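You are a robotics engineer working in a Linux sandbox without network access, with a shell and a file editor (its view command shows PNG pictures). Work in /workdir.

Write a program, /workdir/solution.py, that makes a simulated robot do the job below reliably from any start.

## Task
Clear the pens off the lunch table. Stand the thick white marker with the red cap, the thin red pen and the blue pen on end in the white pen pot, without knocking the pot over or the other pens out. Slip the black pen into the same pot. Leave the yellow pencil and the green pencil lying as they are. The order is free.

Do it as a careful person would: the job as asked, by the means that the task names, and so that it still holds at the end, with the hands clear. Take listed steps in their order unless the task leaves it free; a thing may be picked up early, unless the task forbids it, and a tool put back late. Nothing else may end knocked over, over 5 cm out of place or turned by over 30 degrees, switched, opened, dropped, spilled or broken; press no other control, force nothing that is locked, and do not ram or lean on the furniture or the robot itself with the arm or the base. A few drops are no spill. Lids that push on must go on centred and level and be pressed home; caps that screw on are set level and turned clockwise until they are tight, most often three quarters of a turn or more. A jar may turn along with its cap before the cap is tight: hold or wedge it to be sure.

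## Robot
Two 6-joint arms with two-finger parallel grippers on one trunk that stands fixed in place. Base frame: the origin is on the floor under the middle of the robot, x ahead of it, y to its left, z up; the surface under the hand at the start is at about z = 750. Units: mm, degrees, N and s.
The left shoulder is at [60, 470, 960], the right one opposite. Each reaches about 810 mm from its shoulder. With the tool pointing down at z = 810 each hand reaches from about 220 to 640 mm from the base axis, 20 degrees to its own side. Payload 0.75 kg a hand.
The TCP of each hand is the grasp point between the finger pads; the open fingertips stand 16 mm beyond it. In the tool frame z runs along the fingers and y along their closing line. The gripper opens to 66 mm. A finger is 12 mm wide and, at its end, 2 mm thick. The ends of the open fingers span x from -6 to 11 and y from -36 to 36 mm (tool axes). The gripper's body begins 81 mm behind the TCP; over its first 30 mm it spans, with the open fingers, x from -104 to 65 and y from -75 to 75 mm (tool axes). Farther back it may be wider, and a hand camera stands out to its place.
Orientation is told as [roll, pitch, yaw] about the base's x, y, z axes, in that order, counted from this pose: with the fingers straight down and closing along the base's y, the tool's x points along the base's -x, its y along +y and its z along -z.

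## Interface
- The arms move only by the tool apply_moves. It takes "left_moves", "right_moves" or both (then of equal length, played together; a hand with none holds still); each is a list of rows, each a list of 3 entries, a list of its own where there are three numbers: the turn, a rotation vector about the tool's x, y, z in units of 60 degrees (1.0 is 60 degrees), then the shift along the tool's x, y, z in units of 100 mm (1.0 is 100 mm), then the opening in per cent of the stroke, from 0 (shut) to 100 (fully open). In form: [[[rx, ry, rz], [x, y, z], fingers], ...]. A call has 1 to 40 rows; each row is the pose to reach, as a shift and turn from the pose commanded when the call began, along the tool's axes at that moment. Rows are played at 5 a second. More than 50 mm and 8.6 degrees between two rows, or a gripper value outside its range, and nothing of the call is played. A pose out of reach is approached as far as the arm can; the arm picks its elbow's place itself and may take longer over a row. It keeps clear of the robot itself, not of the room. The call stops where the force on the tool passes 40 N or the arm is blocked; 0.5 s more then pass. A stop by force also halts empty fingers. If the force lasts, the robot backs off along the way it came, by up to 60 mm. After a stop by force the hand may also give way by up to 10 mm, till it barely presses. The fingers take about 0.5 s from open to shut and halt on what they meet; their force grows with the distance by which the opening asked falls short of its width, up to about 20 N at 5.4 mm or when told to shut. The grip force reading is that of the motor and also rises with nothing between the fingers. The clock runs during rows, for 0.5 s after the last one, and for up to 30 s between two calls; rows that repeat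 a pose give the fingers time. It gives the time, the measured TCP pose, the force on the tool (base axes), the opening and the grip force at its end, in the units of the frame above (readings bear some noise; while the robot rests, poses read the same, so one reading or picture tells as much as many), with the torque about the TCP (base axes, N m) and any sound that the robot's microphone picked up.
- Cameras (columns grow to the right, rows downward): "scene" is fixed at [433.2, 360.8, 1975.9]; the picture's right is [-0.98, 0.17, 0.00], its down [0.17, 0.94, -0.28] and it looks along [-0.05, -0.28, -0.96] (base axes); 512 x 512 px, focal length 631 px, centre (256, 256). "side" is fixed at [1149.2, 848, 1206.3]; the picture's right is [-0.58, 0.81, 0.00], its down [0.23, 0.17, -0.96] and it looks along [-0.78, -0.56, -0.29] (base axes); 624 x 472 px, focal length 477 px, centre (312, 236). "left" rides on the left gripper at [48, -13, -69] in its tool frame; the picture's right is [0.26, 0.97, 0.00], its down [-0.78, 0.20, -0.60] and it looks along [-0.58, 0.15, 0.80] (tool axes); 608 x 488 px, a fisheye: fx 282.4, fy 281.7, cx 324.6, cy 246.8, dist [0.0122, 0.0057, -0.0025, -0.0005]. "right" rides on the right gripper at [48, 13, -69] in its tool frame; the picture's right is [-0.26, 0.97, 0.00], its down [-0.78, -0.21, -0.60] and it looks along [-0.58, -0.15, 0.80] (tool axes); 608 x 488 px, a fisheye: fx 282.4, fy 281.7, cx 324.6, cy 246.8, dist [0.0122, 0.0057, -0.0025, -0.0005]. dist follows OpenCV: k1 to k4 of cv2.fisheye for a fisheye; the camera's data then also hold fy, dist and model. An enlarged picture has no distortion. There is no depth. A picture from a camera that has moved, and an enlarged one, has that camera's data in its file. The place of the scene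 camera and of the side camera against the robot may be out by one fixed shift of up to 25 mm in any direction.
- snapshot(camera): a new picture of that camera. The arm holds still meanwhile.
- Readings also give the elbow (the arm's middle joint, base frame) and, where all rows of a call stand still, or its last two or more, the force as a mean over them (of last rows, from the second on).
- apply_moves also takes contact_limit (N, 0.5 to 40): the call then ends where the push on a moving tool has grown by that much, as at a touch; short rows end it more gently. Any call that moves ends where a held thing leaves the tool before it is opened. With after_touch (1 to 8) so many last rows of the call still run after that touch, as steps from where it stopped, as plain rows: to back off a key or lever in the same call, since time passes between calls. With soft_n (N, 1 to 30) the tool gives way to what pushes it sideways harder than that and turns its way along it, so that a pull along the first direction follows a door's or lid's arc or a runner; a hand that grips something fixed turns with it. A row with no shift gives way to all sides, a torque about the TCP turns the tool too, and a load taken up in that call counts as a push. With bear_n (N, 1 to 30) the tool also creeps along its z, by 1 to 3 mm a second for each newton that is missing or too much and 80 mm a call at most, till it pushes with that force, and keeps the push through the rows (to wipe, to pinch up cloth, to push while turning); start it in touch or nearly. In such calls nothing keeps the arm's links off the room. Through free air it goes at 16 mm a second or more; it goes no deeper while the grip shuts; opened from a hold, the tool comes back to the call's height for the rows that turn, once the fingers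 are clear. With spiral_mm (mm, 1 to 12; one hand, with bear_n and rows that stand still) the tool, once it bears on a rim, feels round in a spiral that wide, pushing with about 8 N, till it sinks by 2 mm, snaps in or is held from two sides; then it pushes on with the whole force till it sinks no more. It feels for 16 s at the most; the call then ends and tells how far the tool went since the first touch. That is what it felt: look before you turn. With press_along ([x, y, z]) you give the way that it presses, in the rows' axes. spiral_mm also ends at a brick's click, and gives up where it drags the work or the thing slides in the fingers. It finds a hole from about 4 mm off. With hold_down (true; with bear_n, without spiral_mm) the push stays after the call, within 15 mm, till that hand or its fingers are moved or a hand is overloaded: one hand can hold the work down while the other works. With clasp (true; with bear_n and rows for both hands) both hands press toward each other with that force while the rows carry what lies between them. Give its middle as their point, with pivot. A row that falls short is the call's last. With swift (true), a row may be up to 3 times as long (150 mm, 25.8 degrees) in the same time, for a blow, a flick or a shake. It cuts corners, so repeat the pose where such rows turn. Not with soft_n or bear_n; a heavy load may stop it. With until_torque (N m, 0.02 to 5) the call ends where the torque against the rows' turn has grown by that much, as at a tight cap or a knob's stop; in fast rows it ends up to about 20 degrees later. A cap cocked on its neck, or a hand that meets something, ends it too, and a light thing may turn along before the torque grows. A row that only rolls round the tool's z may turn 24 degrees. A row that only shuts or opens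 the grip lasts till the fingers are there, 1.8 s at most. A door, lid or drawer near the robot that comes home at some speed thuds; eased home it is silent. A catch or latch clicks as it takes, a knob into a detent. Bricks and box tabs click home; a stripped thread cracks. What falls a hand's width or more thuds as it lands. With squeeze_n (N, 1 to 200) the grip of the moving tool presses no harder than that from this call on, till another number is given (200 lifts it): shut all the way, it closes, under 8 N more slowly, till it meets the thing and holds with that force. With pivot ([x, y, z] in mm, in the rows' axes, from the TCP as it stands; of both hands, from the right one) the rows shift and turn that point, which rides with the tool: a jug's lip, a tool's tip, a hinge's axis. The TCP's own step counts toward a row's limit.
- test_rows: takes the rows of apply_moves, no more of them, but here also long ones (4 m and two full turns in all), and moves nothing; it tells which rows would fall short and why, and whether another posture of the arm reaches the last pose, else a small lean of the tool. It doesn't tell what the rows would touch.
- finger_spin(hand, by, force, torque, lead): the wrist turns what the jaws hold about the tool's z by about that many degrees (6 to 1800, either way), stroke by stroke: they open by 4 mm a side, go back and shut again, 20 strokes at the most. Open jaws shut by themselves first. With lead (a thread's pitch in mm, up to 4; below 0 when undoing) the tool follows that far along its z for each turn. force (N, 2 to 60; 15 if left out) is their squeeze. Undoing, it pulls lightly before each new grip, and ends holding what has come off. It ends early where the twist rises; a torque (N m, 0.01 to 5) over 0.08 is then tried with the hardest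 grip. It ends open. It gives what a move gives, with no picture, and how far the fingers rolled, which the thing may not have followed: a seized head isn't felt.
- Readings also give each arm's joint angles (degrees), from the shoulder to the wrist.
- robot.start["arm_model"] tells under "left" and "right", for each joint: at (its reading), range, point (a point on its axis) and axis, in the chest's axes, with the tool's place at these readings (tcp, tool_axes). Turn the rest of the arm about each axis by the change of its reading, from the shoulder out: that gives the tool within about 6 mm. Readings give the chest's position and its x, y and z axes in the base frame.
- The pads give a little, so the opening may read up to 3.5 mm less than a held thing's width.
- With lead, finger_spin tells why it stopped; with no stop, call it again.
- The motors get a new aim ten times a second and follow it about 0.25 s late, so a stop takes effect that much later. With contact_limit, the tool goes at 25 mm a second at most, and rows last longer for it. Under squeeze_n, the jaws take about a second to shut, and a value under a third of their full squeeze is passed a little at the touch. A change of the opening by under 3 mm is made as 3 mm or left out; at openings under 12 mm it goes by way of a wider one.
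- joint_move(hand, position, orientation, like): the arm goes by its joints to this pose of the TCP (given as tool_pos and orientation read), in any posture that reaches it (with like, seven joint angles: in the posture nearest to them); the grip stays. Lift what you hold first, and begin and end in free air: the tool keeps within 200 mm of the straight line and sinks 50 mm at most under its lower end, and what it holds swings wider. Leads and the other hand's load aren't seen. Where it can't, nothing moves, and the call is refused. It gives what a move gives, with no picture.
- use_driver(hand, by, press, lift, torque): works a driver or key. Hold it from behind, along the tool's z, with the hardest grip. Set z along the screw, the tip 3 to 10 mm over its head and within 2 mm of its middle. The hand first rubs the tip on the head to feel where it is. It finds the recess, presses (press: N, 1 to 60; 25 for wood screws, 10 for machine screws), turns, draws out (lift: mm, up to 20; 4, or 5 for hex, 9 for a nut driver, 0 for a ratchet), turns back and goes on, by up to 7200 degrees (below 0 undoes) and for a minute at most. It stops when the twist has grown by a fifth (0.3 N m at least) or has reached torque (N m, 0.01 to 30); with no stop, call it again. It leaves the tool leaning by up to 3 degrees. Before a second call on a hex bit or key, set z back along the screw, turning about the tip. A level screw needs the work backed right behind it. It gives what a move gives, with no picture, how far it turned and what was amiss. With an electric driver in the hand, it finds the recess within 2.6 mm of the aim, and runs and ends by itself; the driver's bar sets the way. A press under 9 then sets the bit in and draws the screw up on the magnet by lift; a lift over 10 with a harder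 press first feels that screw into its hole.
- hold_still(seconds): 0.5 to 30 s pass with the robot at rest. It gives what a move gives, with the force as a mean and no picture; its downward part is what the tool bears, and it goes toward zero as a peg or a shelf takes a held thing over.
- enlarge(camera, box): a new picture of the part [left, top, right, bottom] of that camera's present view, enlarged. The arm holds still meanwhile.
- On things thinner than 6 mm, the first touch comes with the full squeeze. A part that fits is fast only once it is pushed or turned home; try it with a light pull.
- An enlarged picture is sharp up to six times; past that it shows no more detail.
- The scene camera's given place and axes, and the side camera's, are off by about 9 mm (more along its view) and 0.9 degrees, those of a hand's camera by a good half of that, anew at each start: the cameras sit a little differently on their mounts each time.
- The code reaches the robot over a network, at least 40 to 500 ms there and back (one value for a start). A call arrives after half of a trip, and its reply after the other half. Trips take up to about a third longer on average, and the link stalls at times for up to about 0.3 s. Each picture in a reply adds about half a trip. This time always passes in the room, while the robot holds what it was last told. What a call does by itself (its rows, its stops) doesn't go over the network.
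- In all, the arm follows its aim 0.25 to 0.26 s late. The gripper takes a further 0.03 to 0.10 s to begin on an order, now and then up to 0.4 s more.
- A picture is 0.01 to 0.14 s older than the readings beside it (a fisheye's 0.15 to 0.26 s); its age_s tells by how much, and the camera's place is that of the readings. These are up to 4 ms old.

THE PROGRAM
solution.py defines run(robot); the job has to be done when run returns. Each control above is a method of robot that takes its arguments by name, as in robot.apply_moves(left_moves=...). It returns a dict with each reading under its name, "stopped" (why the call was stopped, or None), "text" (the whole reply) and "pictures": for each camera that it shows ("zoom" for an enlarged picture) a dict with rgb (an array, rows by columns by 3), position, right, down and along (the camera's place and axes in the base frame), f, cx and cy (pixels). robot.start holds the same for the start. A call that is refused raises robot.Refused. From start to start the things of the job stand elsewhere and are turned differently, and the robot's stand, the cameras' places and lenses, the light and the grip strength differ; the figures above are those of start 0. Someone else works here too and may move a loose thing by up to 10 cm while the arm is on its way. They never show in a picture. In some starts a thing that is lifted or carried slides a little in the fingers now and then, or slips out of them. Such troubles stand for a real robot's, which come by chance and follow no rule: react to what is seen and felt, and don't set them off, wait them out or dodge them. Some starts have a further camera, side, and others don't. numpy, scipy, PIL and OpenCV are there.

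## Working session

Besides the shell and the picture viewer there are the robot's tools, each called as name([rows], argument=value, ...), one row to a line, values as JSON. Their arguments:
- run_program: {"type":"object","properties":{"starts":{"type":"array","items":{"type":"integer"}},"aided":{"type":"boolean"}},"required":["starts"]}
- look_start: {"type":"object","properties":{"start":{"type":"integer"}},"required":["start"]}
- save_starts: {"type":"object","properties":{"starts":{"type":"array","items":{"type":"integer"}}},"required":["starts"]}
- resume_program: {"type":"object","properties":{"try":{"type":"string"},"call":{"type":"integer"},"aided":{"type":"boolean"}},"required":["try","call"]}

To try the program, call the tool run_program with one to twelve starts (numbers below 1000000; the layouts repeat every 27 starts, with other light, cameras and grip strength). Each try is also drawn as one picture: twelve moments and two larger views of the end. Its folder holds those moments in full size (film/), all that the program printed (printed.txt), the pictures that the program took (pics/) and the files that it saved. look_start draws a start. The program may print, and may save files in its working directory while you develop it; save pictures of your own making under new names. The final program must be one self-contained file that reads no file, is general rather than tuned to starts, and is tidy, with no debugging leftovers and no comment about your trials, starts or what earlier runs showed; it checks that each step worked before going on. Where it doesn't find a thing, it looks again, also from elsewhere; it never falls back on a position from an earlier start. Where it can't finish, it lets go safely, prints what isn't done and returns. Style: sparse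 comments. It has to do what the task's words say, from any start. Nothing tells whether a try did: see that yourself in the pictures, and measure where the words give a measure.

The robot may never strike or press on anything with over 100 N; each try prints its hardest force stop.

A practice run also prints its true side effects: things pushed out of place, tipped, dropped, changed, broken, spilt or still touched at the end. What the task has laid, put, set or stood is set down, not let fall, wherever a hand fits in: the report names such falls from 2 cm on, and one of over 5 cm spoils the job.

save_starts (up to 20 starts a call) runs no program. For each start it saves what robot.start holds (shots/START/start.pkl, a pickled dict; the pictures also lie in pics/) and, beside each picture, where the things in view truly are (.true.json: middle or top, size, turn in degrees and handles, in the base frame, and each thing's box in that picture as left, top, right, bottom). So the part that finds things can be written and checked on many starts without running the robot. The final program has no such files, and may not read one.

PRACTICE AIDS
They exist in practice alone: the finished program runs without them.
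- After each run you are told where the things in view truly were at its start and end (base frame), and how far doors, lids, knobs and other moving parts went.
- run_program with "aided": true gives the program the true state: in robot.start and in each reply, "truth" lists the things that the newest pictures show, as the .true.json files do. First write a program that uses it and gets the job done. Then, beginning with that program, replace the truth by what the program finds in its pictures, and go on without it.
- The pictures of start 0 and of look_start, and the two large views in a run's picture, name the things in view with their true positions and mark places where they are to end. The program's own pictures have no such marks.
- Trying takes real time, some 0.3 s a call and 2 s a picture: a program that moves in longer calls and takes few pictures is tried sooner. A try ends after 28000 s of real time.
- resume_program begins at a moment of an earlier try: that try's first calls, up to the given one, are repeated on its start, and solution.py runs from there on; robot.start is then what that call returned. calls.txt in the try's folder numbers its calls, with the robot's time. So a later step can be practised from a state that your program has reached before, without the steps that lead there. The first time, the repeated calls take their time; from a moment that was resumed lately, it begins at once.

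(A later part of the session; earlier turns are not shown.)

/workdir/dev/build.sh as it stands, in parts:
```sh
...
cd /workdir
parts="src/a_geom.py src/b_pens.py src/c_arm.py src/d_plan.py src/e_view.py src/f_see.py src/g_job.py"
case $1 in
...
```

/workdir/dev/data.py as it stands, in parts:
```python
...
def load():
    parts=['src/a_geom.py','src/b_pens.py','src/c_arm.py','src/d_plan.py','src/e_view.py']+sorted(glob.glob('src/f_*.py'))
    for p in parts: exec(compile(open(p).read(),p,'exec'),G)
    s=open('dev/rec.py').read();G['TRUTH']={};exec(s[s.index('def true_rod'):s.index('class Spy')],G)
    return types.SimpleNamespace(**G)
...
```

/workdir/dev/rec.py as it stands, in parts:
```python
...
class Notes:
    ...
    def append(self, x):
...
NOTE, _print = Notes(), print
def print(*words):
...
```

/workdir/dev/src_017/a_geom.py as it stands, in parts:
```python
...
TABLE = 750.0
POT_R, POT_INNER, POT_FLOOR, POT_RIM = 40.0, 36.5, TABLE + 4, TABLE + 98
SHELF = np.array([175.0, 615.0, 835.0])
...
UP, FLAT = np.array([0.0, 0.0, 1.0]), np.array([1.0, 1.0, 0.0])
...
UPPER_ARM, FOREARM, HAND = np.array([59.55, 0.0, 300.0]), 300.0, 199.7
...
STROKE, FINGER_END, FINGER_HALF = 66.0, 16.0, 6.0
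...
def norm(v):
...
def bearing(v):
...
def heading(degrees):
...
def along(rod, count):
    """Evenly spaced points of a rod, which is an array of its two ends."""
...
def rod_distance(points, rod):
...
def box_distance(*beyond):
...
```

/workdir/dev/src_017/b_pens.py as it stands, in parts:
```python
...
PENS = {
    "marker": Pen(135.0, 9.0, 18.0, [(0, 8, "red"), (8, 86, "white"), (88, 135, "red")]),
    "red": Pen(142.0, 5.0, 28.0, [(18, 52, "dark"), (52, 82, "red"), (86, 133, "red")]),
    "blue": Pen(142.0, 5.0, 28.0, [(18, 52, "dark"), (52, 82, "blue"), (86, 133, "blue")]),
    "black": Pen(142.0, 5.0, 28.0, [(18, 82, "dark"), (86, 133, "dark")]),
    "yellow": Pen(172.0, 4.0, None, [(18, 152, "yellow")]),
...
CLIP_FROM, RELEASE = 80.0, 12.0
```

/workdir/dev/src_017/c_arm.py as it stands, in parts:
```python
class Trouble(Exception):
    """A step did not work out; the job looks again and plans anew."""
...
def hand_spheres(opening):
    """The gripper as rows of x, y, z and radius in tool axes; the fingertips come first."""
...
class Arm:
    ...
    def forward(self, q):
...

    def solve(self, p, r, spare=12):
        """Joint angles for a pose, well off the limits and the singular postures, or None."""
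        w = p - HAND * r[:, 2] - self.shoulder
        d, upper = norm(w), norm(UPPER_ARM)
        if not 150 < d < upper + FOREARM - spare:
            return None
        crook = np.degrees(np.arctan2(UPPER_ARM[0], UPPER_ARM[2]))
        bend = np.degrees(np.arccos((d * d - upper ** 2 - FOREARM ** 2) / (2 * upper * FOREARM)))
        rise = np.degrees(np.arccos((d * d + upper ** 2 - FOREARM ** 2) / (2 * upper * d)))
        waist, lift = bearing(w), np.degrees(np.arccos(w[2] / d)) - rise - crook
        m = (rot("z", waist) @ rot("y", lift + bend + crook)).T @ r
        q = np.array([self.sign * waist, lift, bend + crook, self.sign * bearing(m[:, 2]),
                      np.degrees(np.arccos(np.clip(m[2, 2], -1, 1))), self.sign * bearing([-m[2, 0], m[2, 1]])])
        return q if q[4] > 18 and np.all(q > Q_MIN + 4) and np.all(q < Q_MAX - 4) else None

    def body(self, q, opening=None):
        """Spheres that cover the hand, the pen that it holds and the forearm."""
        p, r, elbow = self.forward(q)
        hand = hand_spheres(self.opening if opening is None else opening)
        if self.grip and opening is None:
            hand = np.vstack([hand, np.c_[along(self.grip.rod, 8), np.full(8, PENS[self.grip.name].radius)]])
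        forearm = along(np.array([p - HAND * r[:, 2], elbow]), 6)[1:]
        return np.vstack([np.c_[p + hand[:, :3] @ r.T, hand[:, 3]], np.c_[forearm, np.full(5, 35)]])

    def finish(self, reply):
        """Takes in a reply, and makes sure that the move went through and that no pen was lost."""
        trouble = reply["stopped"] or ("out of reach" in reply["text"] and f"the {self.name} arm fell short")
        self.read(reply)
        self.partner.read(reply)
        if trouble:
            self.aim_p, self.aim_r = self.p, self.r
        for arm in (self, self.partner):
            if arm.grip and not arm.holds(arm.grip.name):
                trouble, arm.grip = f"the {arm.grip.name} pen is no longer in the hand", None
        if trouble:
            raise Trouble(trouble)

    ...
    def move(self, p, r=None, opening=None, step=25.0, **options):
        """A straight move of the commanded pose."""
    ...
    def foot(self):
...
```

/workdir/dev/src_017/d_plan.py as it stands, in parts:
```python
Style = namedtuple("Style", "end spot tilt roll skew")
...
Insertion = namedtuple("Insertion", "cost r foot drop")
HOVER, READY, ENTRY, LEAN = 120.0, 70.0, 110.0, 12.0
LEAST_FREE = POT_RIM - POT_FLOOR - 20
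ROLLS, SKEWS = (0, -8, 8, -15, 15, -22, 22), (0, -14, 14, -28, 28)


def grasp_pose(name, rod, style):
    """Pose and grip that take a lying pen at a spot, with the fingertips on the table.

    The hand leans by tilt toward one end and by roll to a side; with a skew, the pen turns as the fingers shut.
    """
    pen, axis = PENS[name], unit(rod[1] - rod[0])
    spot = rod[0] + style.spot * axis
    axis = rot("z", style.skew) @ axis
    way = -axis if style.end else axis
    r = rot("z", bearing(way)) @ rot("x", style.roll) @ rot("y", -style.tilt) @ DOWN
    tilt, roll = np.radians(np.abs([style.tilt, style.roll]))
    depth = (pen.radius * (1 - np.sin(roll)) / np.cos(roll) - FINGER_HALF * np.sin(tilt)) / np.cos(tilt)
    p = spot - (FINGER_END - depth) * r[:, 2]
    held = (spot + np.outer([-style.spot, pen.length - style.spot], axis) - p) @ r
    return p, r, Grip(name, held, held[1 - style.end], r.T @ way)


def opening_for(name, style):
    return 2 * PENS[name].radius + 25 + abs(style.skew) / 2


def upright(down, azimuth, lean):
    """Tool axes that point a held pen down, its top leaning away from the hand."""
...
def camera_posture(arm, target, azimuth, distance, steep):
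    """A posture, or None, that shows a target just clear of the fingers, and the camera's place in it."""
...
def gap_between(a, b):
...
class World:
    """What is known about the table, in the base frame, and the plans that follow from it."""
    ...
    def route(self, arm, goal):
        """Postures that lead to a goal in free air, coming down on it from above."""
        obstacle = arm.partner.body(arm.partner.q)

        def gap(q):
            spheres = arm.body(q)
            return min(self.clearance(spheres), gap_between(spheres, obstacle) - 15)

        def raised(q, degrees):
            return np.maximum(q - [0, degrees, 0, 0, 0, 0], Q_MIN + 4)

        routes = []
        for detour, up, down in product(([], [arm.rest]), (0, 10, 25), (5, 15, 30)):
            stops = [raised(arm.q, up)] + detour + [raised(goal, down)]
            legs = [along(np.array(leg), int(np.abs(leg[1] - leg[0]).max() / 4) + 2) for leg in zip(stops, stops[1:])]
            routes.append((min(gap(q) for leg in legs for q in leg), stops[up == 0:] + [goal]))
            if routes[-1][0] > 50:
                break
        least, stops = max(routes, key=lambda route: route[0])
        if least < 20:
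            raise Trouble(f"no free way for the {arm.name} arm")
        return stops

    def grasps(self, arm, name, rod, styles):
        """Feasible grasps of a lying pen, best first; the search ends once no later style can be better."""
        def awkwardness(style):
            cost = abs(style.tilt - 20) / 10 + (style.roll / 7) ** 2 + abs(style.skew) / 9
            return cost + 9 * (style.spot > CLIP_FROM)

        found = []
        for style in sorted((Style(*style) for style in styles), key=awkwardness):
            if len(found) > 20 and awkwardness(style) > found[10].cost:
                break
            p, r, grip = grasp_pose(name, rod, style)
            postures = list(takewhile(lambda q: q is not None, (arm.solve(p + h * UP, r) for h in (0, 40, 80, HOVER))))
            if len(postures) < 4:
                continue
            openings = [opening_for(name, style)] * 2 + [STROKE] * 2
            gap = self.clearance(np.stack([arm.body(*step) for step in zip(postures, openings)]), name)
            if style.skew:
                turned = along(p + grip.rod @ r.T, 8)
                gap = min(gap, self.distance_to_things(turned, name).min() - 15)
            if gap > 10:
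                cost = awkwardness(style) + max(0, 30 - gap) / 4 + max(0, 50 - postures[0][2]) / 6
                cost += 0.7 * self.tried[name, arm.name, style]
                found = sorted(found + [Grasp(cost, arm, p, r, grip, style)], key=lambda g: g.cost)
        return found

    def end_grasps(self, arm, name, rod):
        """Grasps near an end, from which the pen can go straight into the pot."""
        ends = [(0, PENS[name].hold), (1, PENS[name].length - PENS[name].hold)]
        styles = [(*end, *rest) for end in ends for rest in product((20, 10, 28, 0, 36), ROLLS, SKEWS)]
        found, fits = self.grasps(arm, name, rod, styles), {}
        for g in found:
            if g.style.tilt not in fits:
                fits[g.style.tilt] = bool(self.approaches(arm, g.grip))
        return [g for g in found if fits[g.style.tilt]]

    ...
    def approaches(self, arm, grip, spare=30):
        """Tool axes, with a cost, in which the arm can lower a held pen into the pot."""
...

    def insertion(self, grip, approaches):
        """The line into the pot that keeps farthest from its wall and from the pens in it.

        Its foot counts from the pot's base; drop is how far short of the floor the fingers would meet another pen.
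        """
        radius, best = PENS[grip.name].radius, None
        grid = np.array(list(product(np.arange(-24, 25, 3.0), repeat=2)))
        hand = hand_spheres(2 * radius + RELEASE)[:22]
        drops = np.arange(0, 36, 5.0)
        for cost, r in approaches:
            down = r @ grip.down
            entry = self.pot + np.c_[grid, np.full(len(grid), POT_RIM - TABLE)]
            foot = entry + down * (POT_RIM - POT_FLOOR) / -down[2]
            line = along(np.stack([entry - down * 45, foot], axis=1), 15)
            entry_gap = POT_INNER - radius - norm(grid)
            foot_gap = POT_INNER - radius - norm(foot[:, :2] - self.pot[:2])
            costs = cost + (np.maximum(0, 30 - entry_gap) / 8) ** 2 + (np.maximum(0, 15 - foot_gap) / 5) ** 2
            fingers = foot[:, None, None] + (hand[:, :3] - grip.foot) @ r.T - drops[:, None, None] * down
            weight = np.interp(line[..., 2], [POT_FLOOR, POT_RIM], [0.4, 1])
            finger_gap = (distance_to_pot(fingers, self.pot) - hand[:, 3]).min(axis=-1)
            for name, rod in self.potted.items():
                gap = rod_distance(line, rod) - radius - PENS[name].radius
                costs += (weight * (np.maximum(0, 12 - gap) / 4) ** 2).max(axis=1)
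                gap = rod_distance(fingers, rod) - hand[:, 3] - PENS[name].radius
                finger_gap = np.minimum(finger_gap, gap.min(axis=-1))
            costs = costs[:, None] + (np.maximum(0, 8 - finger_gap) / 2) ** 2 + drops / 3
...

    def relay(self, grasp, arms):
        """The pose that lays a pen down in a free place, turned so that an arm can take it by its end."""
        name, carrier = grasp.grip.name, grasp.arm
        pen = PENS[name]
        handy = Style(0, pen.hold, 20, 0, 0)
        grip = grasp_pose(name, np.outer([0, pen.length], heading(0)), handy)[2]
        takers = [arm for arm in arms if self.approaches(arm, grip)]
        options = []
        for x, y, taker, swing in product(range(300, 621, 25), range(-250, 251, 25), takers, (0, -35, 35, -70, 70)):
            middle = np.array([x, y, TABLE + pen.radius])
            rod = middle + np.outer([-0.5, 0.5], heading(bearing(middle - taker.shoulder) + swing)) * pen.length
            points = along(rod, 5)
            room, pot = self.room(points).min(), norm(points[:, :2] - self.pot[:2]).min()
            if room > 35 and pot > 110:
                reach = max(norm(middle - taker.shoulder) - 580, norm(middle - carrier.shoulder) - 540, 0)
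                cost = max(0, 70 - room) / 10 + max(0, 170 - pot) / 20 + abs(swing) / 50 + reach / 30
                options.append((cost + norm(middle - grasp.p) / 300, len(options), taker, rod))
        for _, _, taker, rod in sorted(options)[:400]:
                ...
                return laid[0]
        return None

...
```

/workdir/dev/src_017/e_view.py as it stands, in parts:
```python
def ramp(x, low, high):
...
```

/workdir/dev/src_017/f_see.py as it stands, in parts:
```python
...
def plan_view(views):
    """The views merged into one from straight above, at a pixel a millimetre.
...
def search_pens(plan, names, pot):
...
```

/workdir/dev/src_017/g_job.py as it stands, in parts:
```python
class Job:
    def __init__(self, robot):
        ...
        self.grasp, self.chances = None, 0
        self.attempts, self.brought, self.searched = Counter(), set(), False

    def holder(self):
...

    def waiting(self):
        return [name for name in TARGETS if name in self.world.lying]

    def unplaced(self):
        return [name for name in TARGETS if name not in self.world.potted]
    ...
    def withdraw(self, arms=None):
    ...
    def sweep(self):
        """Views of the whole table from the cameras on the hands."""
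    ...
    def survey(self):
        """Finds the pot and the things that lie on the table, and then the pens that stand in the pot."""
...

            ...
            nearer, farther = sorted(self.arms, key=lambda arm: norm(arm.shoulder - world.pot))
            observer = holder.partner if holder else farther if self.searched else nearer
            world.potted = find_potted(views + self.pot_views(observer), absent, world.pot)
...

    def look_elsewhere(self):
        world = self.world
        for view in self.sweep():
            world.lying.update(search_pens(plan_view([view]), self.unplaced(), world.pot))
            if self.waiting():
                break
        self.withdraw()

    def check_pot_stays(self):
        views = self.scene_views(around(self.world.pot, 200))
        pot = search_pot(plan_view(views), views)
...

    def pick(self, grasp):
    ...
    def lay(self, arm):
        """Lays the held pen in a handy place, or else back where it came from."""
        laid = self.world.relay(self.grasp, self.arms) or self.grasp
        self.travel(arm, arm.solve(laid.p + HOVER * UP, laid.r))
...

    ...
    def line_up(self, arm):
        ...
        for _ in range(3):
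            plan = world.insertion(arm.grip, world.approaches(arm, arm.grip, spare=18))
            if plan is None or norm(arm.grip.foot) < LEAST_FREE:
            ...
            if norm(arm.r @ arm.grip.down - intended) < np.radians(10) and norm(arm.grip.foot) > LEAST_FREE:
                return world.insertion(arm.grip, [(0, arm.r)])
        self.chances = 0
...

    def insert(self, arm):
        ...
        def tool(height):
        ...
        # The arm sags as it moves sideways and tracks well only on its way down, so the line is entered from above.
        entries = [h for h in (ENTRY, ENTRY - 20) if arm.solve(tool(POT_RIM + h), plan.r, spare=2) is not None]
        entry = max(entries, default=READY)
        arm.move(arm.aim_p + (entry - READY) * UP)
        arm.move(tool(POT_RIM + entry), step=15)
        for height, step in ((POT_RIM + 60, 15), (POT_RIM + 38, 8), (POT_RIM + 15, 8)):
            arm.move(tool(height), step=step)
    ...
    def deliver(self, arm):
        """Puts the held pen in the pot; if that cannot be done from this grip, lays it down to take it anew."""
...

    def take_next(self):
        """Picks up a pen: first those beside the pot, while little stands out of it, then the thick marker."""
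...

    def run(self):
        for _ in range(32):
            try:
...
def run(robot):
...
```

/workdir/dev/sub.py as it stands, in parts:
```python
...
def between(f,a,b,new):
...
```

View /workdir/dev/m0.png

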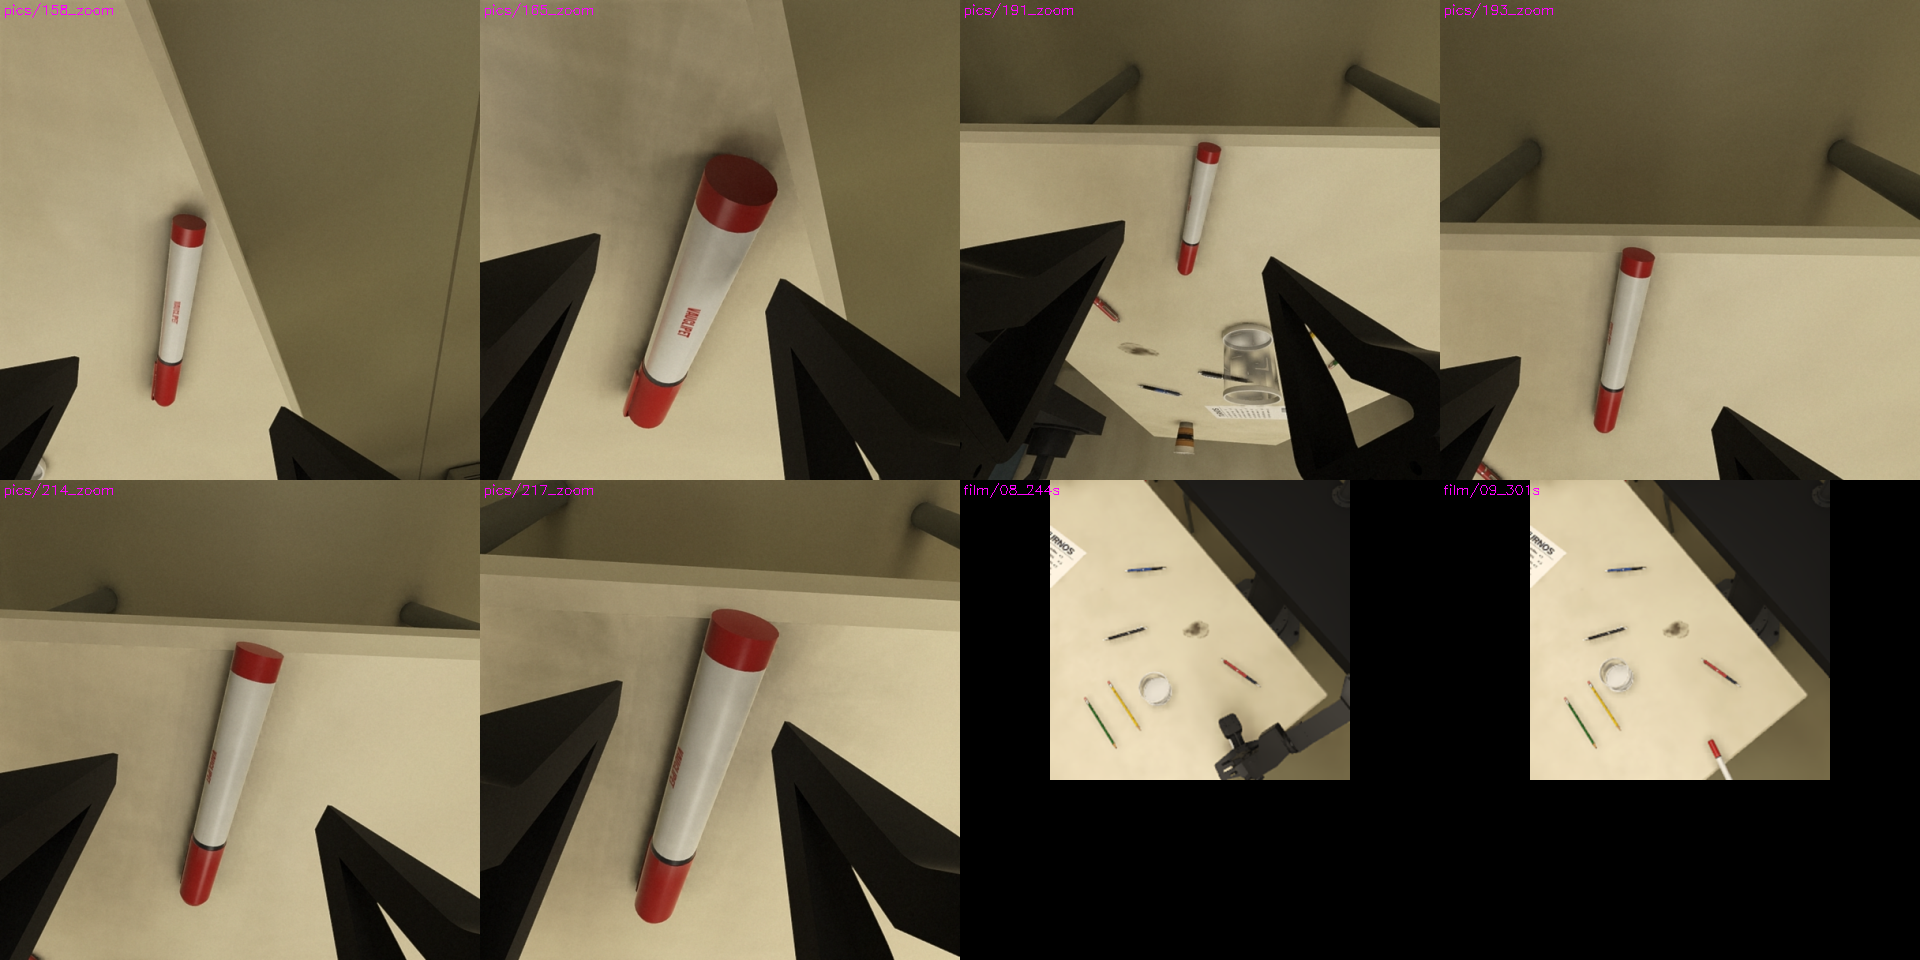

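```bash
cd /workdir; ls dev/*.py; ls shots | head -3; cat > dev/t_reach.py <<'E'
import sys;sys.path.insert(0,'dev');from data import *
st=pickle.load(open('shots/0/start.pkl','rb')) if os.path.exists('shots/0/start.pkl') else pickle.load(open(sorted(glob.glob('shots/*/start.pkl'))[0],'rb'))
robot=types.SimpleNamespace(start=st)
arms=[S.Arm(robot,'left'),S.Arm(robot,'right')];arms[0].partner,arms[1].partner=arms[::-1]
def grip(name,tilt):
    pen=S.PENS[name];return S.grasp_pose(name,np.outer([0,pen.length],S.heading(0)),S.Style(0,pen.hold,tilt,0,0))[2]
def pots():
    P={}
    for f in glob.glob('shots/*/pics/*scene*.true.json'):
        n=int(f.split('/')[1])%27
        T=json.load(open(f));T=T if isinstance(T,list) else T.get('things',T)
        for t in T:
            if t['name']=='pen pot': P[n]=np.array([*t['centre'][:2],750.])
    return dict(sorted(P.items()))
if __name__=='__main__':
    w=S.World()
    for n,pot in pots().items():
        w.pot=pot;out=[]
        for arm in arms:
            for tilt in (20,10,0):
                out.append(max([s for s in range(-20,200,5) if w.approaches(arm,grip('marker',tilt),spare=s)],default=-99))
        print(n,pot[:2],out)
E
python dev/t_reach.py
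```

```text
dev/calls.py
dev/camerr.py
dev/data.py
dev/ends.py
dev/exphead.py
dev/fake.py
dev/final_017.py
dev/fing.py
dev/kin.py
dev/kin0.py
dev/maps.py
dev/mont.py
dev/moves.py
dev/mp.py
dev/plantest.py
dev/reach.py
dev/rec.py
dev/shape.py
dev/sheet.py
dev/show.py
dev/stops.py
dev/sub.py
dev/t1.py
dev/t_dull.py
dev/t_fing.py
dev/t_held.py
dev/t_knob.py
dev/t_lying.py
dev/t_pe.py
dev/t_pick.py
dev/t_pick2.py
dev/t_pot.py
dev/t_pot2.py
dev/t_pot3.py
dev/t_potted.py
dev/t_stay.py
dev/t_table.py
dev/tab.py
0
1
10
0 [367.  58.] [195, 195, 195, 105, 130, 125]
1 [402.  53.] [180, 195, 195, 95, 115, 110]
2 [649. 145.] [45, 65, 65, -99, -99, -99]
3 [574.  18.] [35, 55, 50, 10, 30, 25]
4 [466. 161.] [195, 195, 195, -99, -10, -15]
5 [585.  33.] [35, 55, 55, -10, 10, 10]
6 [507.  61.] [110, 135, 130, 25, 45, 40]
7 [476.  18.] [105, 125, 120, 75, 100, 95]
8 [530.   2.] [55, 75, 75, 50, 75, 70]
9 [396. 136.] [195, 195, 195, 25, 45, 45]
10 [603. 101.] [60, 85, 80, -99, -99, -99]
11 [569. 111.] [95, 115, 115, -99, -99, -99]
12 [586. -19.] [0, 20, 20, 25, 45, 45]
13 [402.  59.] [185, 195, 195, 90, 110, 105]
14 [513.  23.] [80, 105, 100, 50, 70, 65]
15 [530.  85.] [110, 130, 130, -10, 10, 10]
16 [437. 260.] [195, 195, 195, -99, -99, -99]
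17 [569.  15.] [35, 55, 55, 15, 35, 35]
18 [366.  13.] [165, 190, 185, 145, 165, 165]
19 [466. 123.] [185, 195, 195, 0, 20, 15]
20 [457. 149.] [195, 195, 195, -20, 5, 0]
21 [458. -34.] [75, 95, 95, 125, 150, 145]
22 [498.  55.] [115, 135, 130, 35, 55, 50]
23 [527.  11.] [65, 85, 80, 45, 70, 65]
24 [570. 145.] [115, 135, 130, -99, -99, -99]
25 [437.  57.] [160, 180, 175, 70, 90, 90]
26 [504.  47.] [105, 125, 125, 35, 60, 55]
```

```bash
cd /workdir; cat dev/sub.py; cat dev/plantest.py; cat dev/fake.py | head -80
```

```text
def sub(f,*pairs):
    s=open(f).read()
    for a,b in pairs:
        assert s.count(a)==1,(f,a,s.count(a))
        s=s.replace(a,b)
    open(f,'w').write(s)
def between(f,a,b,new):
    s=open(f).read();i=s.index(a);j=s.index(b,i+1) if b else len(s)
    open(f,'w').write(s[:i]+new+s[j:])
import sys,pickle,time,types,numpy as np
sys.path.insert(0,'dev');import kin
src=''.join(open(f'src/{f}.py').read() for f in('a_geom','b_pens','c_arm','d_plan'));exec(src)
for s in range(27):
    st=pickle.load(open(f'shots/{s}/start.pkl','rb'));rb=types.SimpleNamespace(start=st)
    arms=[Arm(rb,'left'),Arm(rb,'right')];w=World();T=kin.truth(s)
    w.pot=np.array([t for t in T if t['name']=='pen pot'][0]['centre']);w.pot[2]=750
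    P=[t for t in T if t['name']=='marker pen']+sorted([t for t in T if t['name']=='pen'],key=lambda t:-t['centre'][1])
    for n,t in zip(('marker','red','black','blue'),P):
        w.lying[n]=np.array(t['centre'])+np.outer([.5,-.5],heading(t['yaw']))*PENS[n].length
    o=f'{s:2d}';t0=time.time()
    for n,rod in w.lying.items():
        w.room=lambda p:np.min([rod_distance(p,r) for m,r in w.lying.items() if m!=n],0)
        g,l=w.plan(n,arms)
        o+=f' | {"RELAY " if l else ""}{g.arm.name[0]} {tuple(int(x) for x in g.style)} {g.cost:.1f}' if g else ' | NONE'
    print(o,round(time.time()-t0,1))
# ---- development only: perception from the truth ----
LAST = {}


def read_table(tiles):
    lying = {n: true_rod(n) for n in TARGETS if TRUTH[n]["foot_top_z"][1] < 790}
    return (np.array([*TRUTH["pot"]["centre"][:2], TABLE]) + SHIFT(), {n: r + SHIFT() for n, r in lying.items()},
            lambda p: np.minimum(np.min([rod_distance(p, r) for r in lying.values()] + [np.full(len(p), 500)], 0), np.minimum(p[:, 0] - 290, 420 - p[:, 1])))


def SHIFT():
    return np.zeros(3)


def align_with_pot(view, pot):
    return norm(pot[:2] - TRUTH["pot"]["centre"][:2]) < 40


def find_lying(view, name, rod, reach):
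    found = true_rod(name)
    return found if norm((found - rod).mean(axis=0)) < reach else None


def find_held(views, name, rod, tcp):
    LAST[name] = true_rod(name, rod)
    return LAST[name]


def find_potted(views, name, pot):
    rod = true_rod(name)
    return rod if (rod[0, 2] > rod[1, 2]) == (LAST[name][0, 2] > LAST[name][1, 2]) else true_rod(name, np.c_[rod[:, :2], rod[::-1, 2]])
```

```bash
cd /workdir; python - <<'E'
import sys;sys.path.insert(0,'dev');from sub import *
sub('src/c_arm.py',
('''    def solve(self, p, r, spare=12):
        """Joint angles for a pose, well off the limits and the singular postures, or None."""
        w = p - HAND * r[:, 2] - self.shoulder
        d, upper = norm(w), norm(UPPER_ARM)
        if not 150 < d < upper + FOREARM - spare:
            return None
''','''    def spare_reach(self, p, r):
        return norm(UPPER_ARM) + FOREARM - norm(p - HAND * r[:, 2] - self.shoulder)

    def solve(self, p, r, spare=12):
        """Joint angles for a pose, well off the limits and the singular postures, or None."""
        w = p - HAND * r[:, 2] - self.shoulder
        d, upper = norm(w), norm(UPPER_ARM)
        if d < 150 or self.spare_reach(p, r) < spare:
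            return None
'''))
between('src/c_arm.py','    def body(self','    def finish(self','''    def body(self, q, opening):
        """Spheres that cover the hand and the forearm."""
        p, r, elbow = self.forward(q)
        hand = hand_spheres(opening)
        forearm = along(np.array([p - HAND * r[:, 2], elbow]), 6)[1:]
        return np.vstack([np.c_[p + hand[:, :3] @ r.T, hand[:, 3]], np.c_[forearm, np.full(5, 35)]])

    def loaded_body(self, q):
        """The body with its pen, both as it was gripped and as it would hang after swinging round in the fingers."""
        if not self.grip:
            return self.body(q, self.opening)
        pen, (p, r, _) = PENS[self.grip.name], self.forward(q)
        points = np.vstack([along(self.grip.rod, 8), along(np.array([[0, 0, 0], [0, 0, pen.length]]), 8)])
        return np.vstack([self.body(q, self.opening), np.c_[p + points @ r.T, np.full(len(points), pen.radius)]])

''')
f='src/d_plan.py'
sub(f,
('ROLLS, SKEWS = (0, -8, 8, -15, 15, -22, 22), (0, -14, 14, -28, 28)','TILTS, ROLLS, SKEWS = (20, 10, 28, 0, 36), (0, -8, 8, -15, 15, -22, 22), (0, -14, 14, -28, 28)'),
('''def opening_for(''','''def plain_style(name, tilt):
    return Style(0, PENS[name].hold, tilt, 0, 0)


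def awkwardness(style):
    return abs(style.tilt - 20) / 10 + (style.roll / 7) ** 2 + abs(style.skew) / 9 + 9 * (style.spot > CLIP_FROM)


def opening_for('''),
('''        obstacle = arm.partner.body(arm.partner.q)

        def gap(q):
            spheres = arm.body(q)
''','''        obstacle = arm.partner.loaded_body(arm.partner.q)

        def gap(q):
            spheres = arm.loaded_body(q)
'''),
('''        def awkwardness(style):
            cost = abs(style.tilt - 20) / 10 + (style.roll / 7) ** 2 + abs(style.skew) / 9
            return cost + 9 * (style.spot > CLIP_FROM)

''',''),
('''max(0, 30 - gap) / 4 + max(0, 50 - postures[0][2]) / 6
                cost += 0.7 * self.tried[name, arm.name, style]
''','''max(0, 30 - gap) / 4 + (max(0, 36 - arm.spare_reach(p, r)) / 12) ** 2
'''))
between(f,'    def end_grasps(','    def insertion(','''    def end_grasps(self, name, rod, strains):
        """Grasps near an end, from which the pen can go straight into the pot."""
        ends = [(0, PENS[name].hold), (1, PENS[name].length - PENS[name].hold)]
        for arm, by_tilt in strains.items():
            styles = [(*end, *rest) for end in ends for rest in product(by_tilt, ROLLS, SKEWS)]
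            for grasp in self.grasps(arm, name, rod, styles):
                yield grasp._replace(cost=grasp.cost + by_tilt[grasp.style.tilt])

    def shifting_grasps(self, name, rod, arms):
        for arm in arms:
            yield from self.grasps(arm, name, rod, product((0, 1), (60, 30, 112), (*TILTS, 45, -10, -20), ROLLS, SKEWS))

    def approaches(self, arm, grip):
        """Tool axes, with a cost, in which the arm can lower a held pen into the pot."""
        found = []
        for swing, lean in product((-95, -80, -65, -50, -35, -22, 22, 35, 50, 65, 80, 95), (LEAN, 5)):
            r = upright(grip.down, bearing(self.pot - arm.shoulder) + swing, lean)
            places = self.pot + np.outer([0, POT_RIM - TABLE, POT_RIM + READY - TABLE], UP) - r @ grip.foot
            postures = [arm.solve(p, r) for p in places]
            if any(q is None for q in postures):
                continue
            spheres = arm.body(postures[0], 20)
            shelf = box_distance(spheres[:, 0] - SHELF[0] - 40, spheres[:, 2] - SHELF[2]) - spheres[:, 3]
            if shelf.min() > 15:
                cost = (max(0, 65 - arm.spare_reach(places, r).min()) / 16) ** 2 + abs(swing) / 40 + (LEAN - lean) / 3
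                found.append((cost + max(0, 40 - min(q[4] for q in postures)) / 8, r))
        return found

    def strains(self, name, arms):
        """For each arm, and each tilt of an end grasp that reaches the pot, how much worse it does so than the best."""
        costs, rod = {}, np.outer([0, PENS[name].length], heading(0))
        for arm, tilt in product(arms, TILTS):
            approaches = self.approaches(arm, grasp_pose(name, rod, plain_style(name, tilt))[2])
            if approaches:
                costs[arm, tilt] = min(cost for cost, _ in approaches)
        strains = defaultdict(dict)
        for (arm, tilt), cost in costs.items():
            strains[arm][tilt] = max(0, cost - min(costs.values()) - 1)
        return strains

''')
sub(f,
('def insertion(self, grip, approaches):','def insertion(self, arm, approaches):'),
('        radius, best = PENS[grip.name].radius, None\n','        grip, radius, best = arm.grip, PENS[arm.grip.name].radius, None\n'),
('''            fingers = foot[:, None, None]''','''            costs += (np.maximum(0, 24 - arm.spare_reach(entry - down * READY - r @ grip.foot, r)) / 4) ** 2
            fingers = foot[:, None, None]'''))
between(f,'    def relay(',None,'''    def relay(self, grasp, strains):
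        """The pose that lays a pen down in a free place, turned so that an arm can take it by its end."""
        name, carrier = grasp.grip.name, grasp.arm
        pen, takers, options = PENS[name], [], []
        for arm, by_tilt in strains.items():
            cost, tilt = min((strain + awkwardness(plain_style(name, tilt)), tilt) for tilt, strain in by_tilt.items())
            if cost <= 2:
                takers.append((arm, plain_style(name, tilt)))
        for x, y, (taker, style), swing in product(range(300, 621, 25), range(-250, 251, 25), takers, SWINGS):
            middle = np.array([x, y, TABLE + pen.radius])
            rod = middle + np.outer([-0.5, 0.5], heading(bearing(middle - taker.shoulder) + swing)) * pen.length
            points = along(rod, 5)
            room, pot = self.room(points).min(), norm(points[:, :2] - self.pot[:2]).min()
            if room > 35 and pot > 110:
                reach = max(norm(middle - taker.shoulder) - 580, norm(middle - carrier.shoulder) - 540, 0)
                cost = max(0, 70 - room) / 10 + max(0, 170 - pot) / 20 + abs(swing) / 50 + reach / 30
                options.append((cost + norm(middle - grasp.p) / 300, taker, style, rod))
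        for _, taker, style, rod in sorted(options, key=lambda option: option[0])[:400]:
            laid = self.grasps(carrier, name, rod, [grasp.style._replace(roll=0, skew=0)])
            if laid and any(g.cost < awkwardness(style) + 2.5 for g in self.grasps(taker, name, rod, [style])):
                return laid[0]
        return None

    def plan(self, name, arms):
        """A grasp for a lying pen, or None, and whether the pen can go from it straight into the pot."""
        def rank(grasp):
            return grasp.cost + 0.7 * self.tried[name, grasp.arm.name, grasp.style]

        rod, strains = self.lying[name], self.strains(name, arms)
        direct = min(self.end_grasps(name, rod, strains), key=rank, default=None)
        if direct is None or rank(direct) > 5:
            for grasp in sorted(self.shifting_grasps(name, rod, arms), key=rank)[:6]:
                if (direct is None or rank(grasp) + 3 < rank(direct)) and self.relay(grasp, strains):
                    return grasp, False
        return direct, True

    def viewpoints(self, arm):
        """Two postures from which the arm's camera sees the pot, and a pen held over it, from different sides."""
        partner, target, found = arm.partner, self.pot + 110 * UP, []
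        obstacle, screen = partner.loaded_body(partner.q), partner.body(partner.q, partner.opening)[4:]
        marks, held = self.pot + np.outer([10, 55, 100], UP), partner.grip and partner.grip.name
        if held:
            marks = np.vstack([marks, along(np.array([partner.foot(), partner.p]), 6)[:5]])
        for swing in range(-60, 61, 15):
            azimuth = bearing(target - arm.shoulder) + swing
            behind = self.pot + np.outer([100, 160, 220, 280], heading(azimuth))
            for distance, steep in ((340, 45), (380, 40), (430, 36), (500, 32)):
                q, eye = camera_posture(arm, target, azimuth, distance, steep)
                if q is None or gap_between(arm.body(q, STROKE), obstacle) < 60:
                    continue
                gaps = np.array([rod_distance(screen[:, :3], np.array([eye, mark])) - screen[:, 3] for mark in marks])
                cost = 16 * ramp(gaps.min(axis=1), 15, -5).mean() + np.sum(self.room(behind) < 1) / 2 + distance / 100
                found.append((cost + self.tried[held, arm.name, swing], swing, q))
        if not found:
            raise Trouble(f"the {arm.name} arm has no view of the pot")
        pair = min(product(found, found), key=lambda p: p[0][0] + 1.2 * p[1][0] - min(abs(p[0][1] - p[1][1]), 60) / 10)
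        if held:
            self.tried.update((held, arm.name, swing) for _, swing, _ in pair)
        return [q for _, _, q in pair]


''')
sub(f,("\n\n\ndef grasp_pose","\nSWINGS = (0, -35, 35, -70, 70)\n\n\ndef grasp_pose"))
f='src/g_job.py'
sub(f,
("self.attempts, self.brought, self.searched = Counter(), set(), False","self.attempts, self.brought, self.idle_rounds = Counter(), set(), 0"),
("farther if self.searched else nearer","farther if self.idle_rounds % 2 else nearer"),
("self.world.relay(self.grasp, self.arms) or self.grasp","self.world.relay(self.grasp, self.world.strains(arm.grip.name, self.arms)) or self.grasp"),
("world.insertion(arm.grip, world.approaches(arm, arm.grip, spare=18))","world.insertion(arm, world.approaches(arm, arm.grip))"),
("world.insertion(arm.grip, [(0, arm.r)])","world.insertion(arm, [(0, arm.r)])"),
('''        entries = [h for h in (ENTRY, ENTRY - 20) if arm.solve(tool(POT_RIM + h), plan.r, spare=2) is not None]
        entry = max(entries, default=READY)
        arm.move(arm.aim_p + (entry - READY) * UP)
        arm.move(tool(POT_RIM + entry), step=15)
''','''        for rise in (40, 20, 0):
            way = [arm.aim_p + rise * UP, tool(POT_RIM + READY + rise)]
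            if all(arm.solve(p, plan.r, spare=8) is not None for p in way):
                break
        for p in way:
            arm.move(p, step=15)
'''),
('''    def waiting(self):
        return [name for name in TARGETS if name in self.world.lying]

''',''),
("for _ in range(32):","for _ in range(40):"))
between(f,'    def look_elsewhere(','    def check_pot_stays(','''    def look_elsewhere(self):
        missing = [name for name in self.unplaced() if name not in self.world.lying]
        for view in self.sweep() if missing else ():
            found = search_pens(plan_view([view]), missing, self.world.pot)
            self.world.lying.update(found)
            if found:
                break
        self.withdraw()

''')
between(f,'    def take_next(','    def run(self','''    def next_grasp(self):
        """Pens beside the pot come first, while little stands out of it, then the thick marker."""
        world = self.world

        def urgency(name):
            return self.attempts[name] // 3, rod_distance(world.pot, world.lying[name]) > 125, name != "marker"

        for name in sorted((name for name in TARGETS if name in world.lying), key=urgency):
            grasp, direct = world.plan(name, self.arms)
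            if grasp:
                self.attempts[name] += 1
                world.tried[name, grasp.arm.name, grasp.style] += 1
                self.chances = 3 if direct else 0
                NOTE.append(("plan", name, grasp.arm.name, tuple(grasp.style), direct, grasp.cost))
                return grasp
        return None

    def work(self):
        """One round of the job; False once there is nothing more to do."""
        self.survey()
        if not self.unplaced():
            return False
        if not self.holder():
            grasp = self.next_grasp()
            if grasp is None:
                self.look_elsewhere()
                grasp = self.next_grasp()
            self.idle_rounds = 0 if grasp else self.idle_rounds + 1
            if grasp is None:
                return self.idle_rounds < 3
            self.pick(grasp)
        self.deliver(self.grasp.arm)
        return True

''')
sub('src/d_plan.py',("HOVER, READY, ENTRY, LEAN = 120.0, 70.0, 110.0, 12.0","HOVER, READY, LEAN = 120.0, 70.0, 12.0"))
E
grep -n "ENTRY\|searched\|waiting\|\.body(" src/*.py; cat dev/kin.py | grep -n "def truth" -A8
```

```text
src/c_arm.py:75:            return self.body(q, self.opening)
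src/c_arm.py:78:        return np.vstack([self.body(q, self.opening), np.c_[p + points @ r.T, np.full(len(points), pen.radius)]])
src/d_plan.py:122:            gap = self.clearance(np.stack([arm.body(*step) for step in zip(postures, openings)]), name)
src/d_plan.py:152:            spheres = arm.body(postures[0], 20)
src/d_plan.py:242:        obstacle, screen = partner.loaded_body(partner.q), partner.body(partner.q, partner.opening)[4:]
src/d_plan.py:251:                if q is None or gap_between(arm.body(q, STROKE), obstacle) < 60:
28:def truth(s):
29-    T={}
30-    for f in glob.glob(f'/workdir/shots/{s}/pics/*.true.json'):
31-        for t in json.load(open(f))['things']:
32-            if 'centre' in t: T[(t['name'],tuple(t['centre']))]=t
33-    return list(T.values())
```

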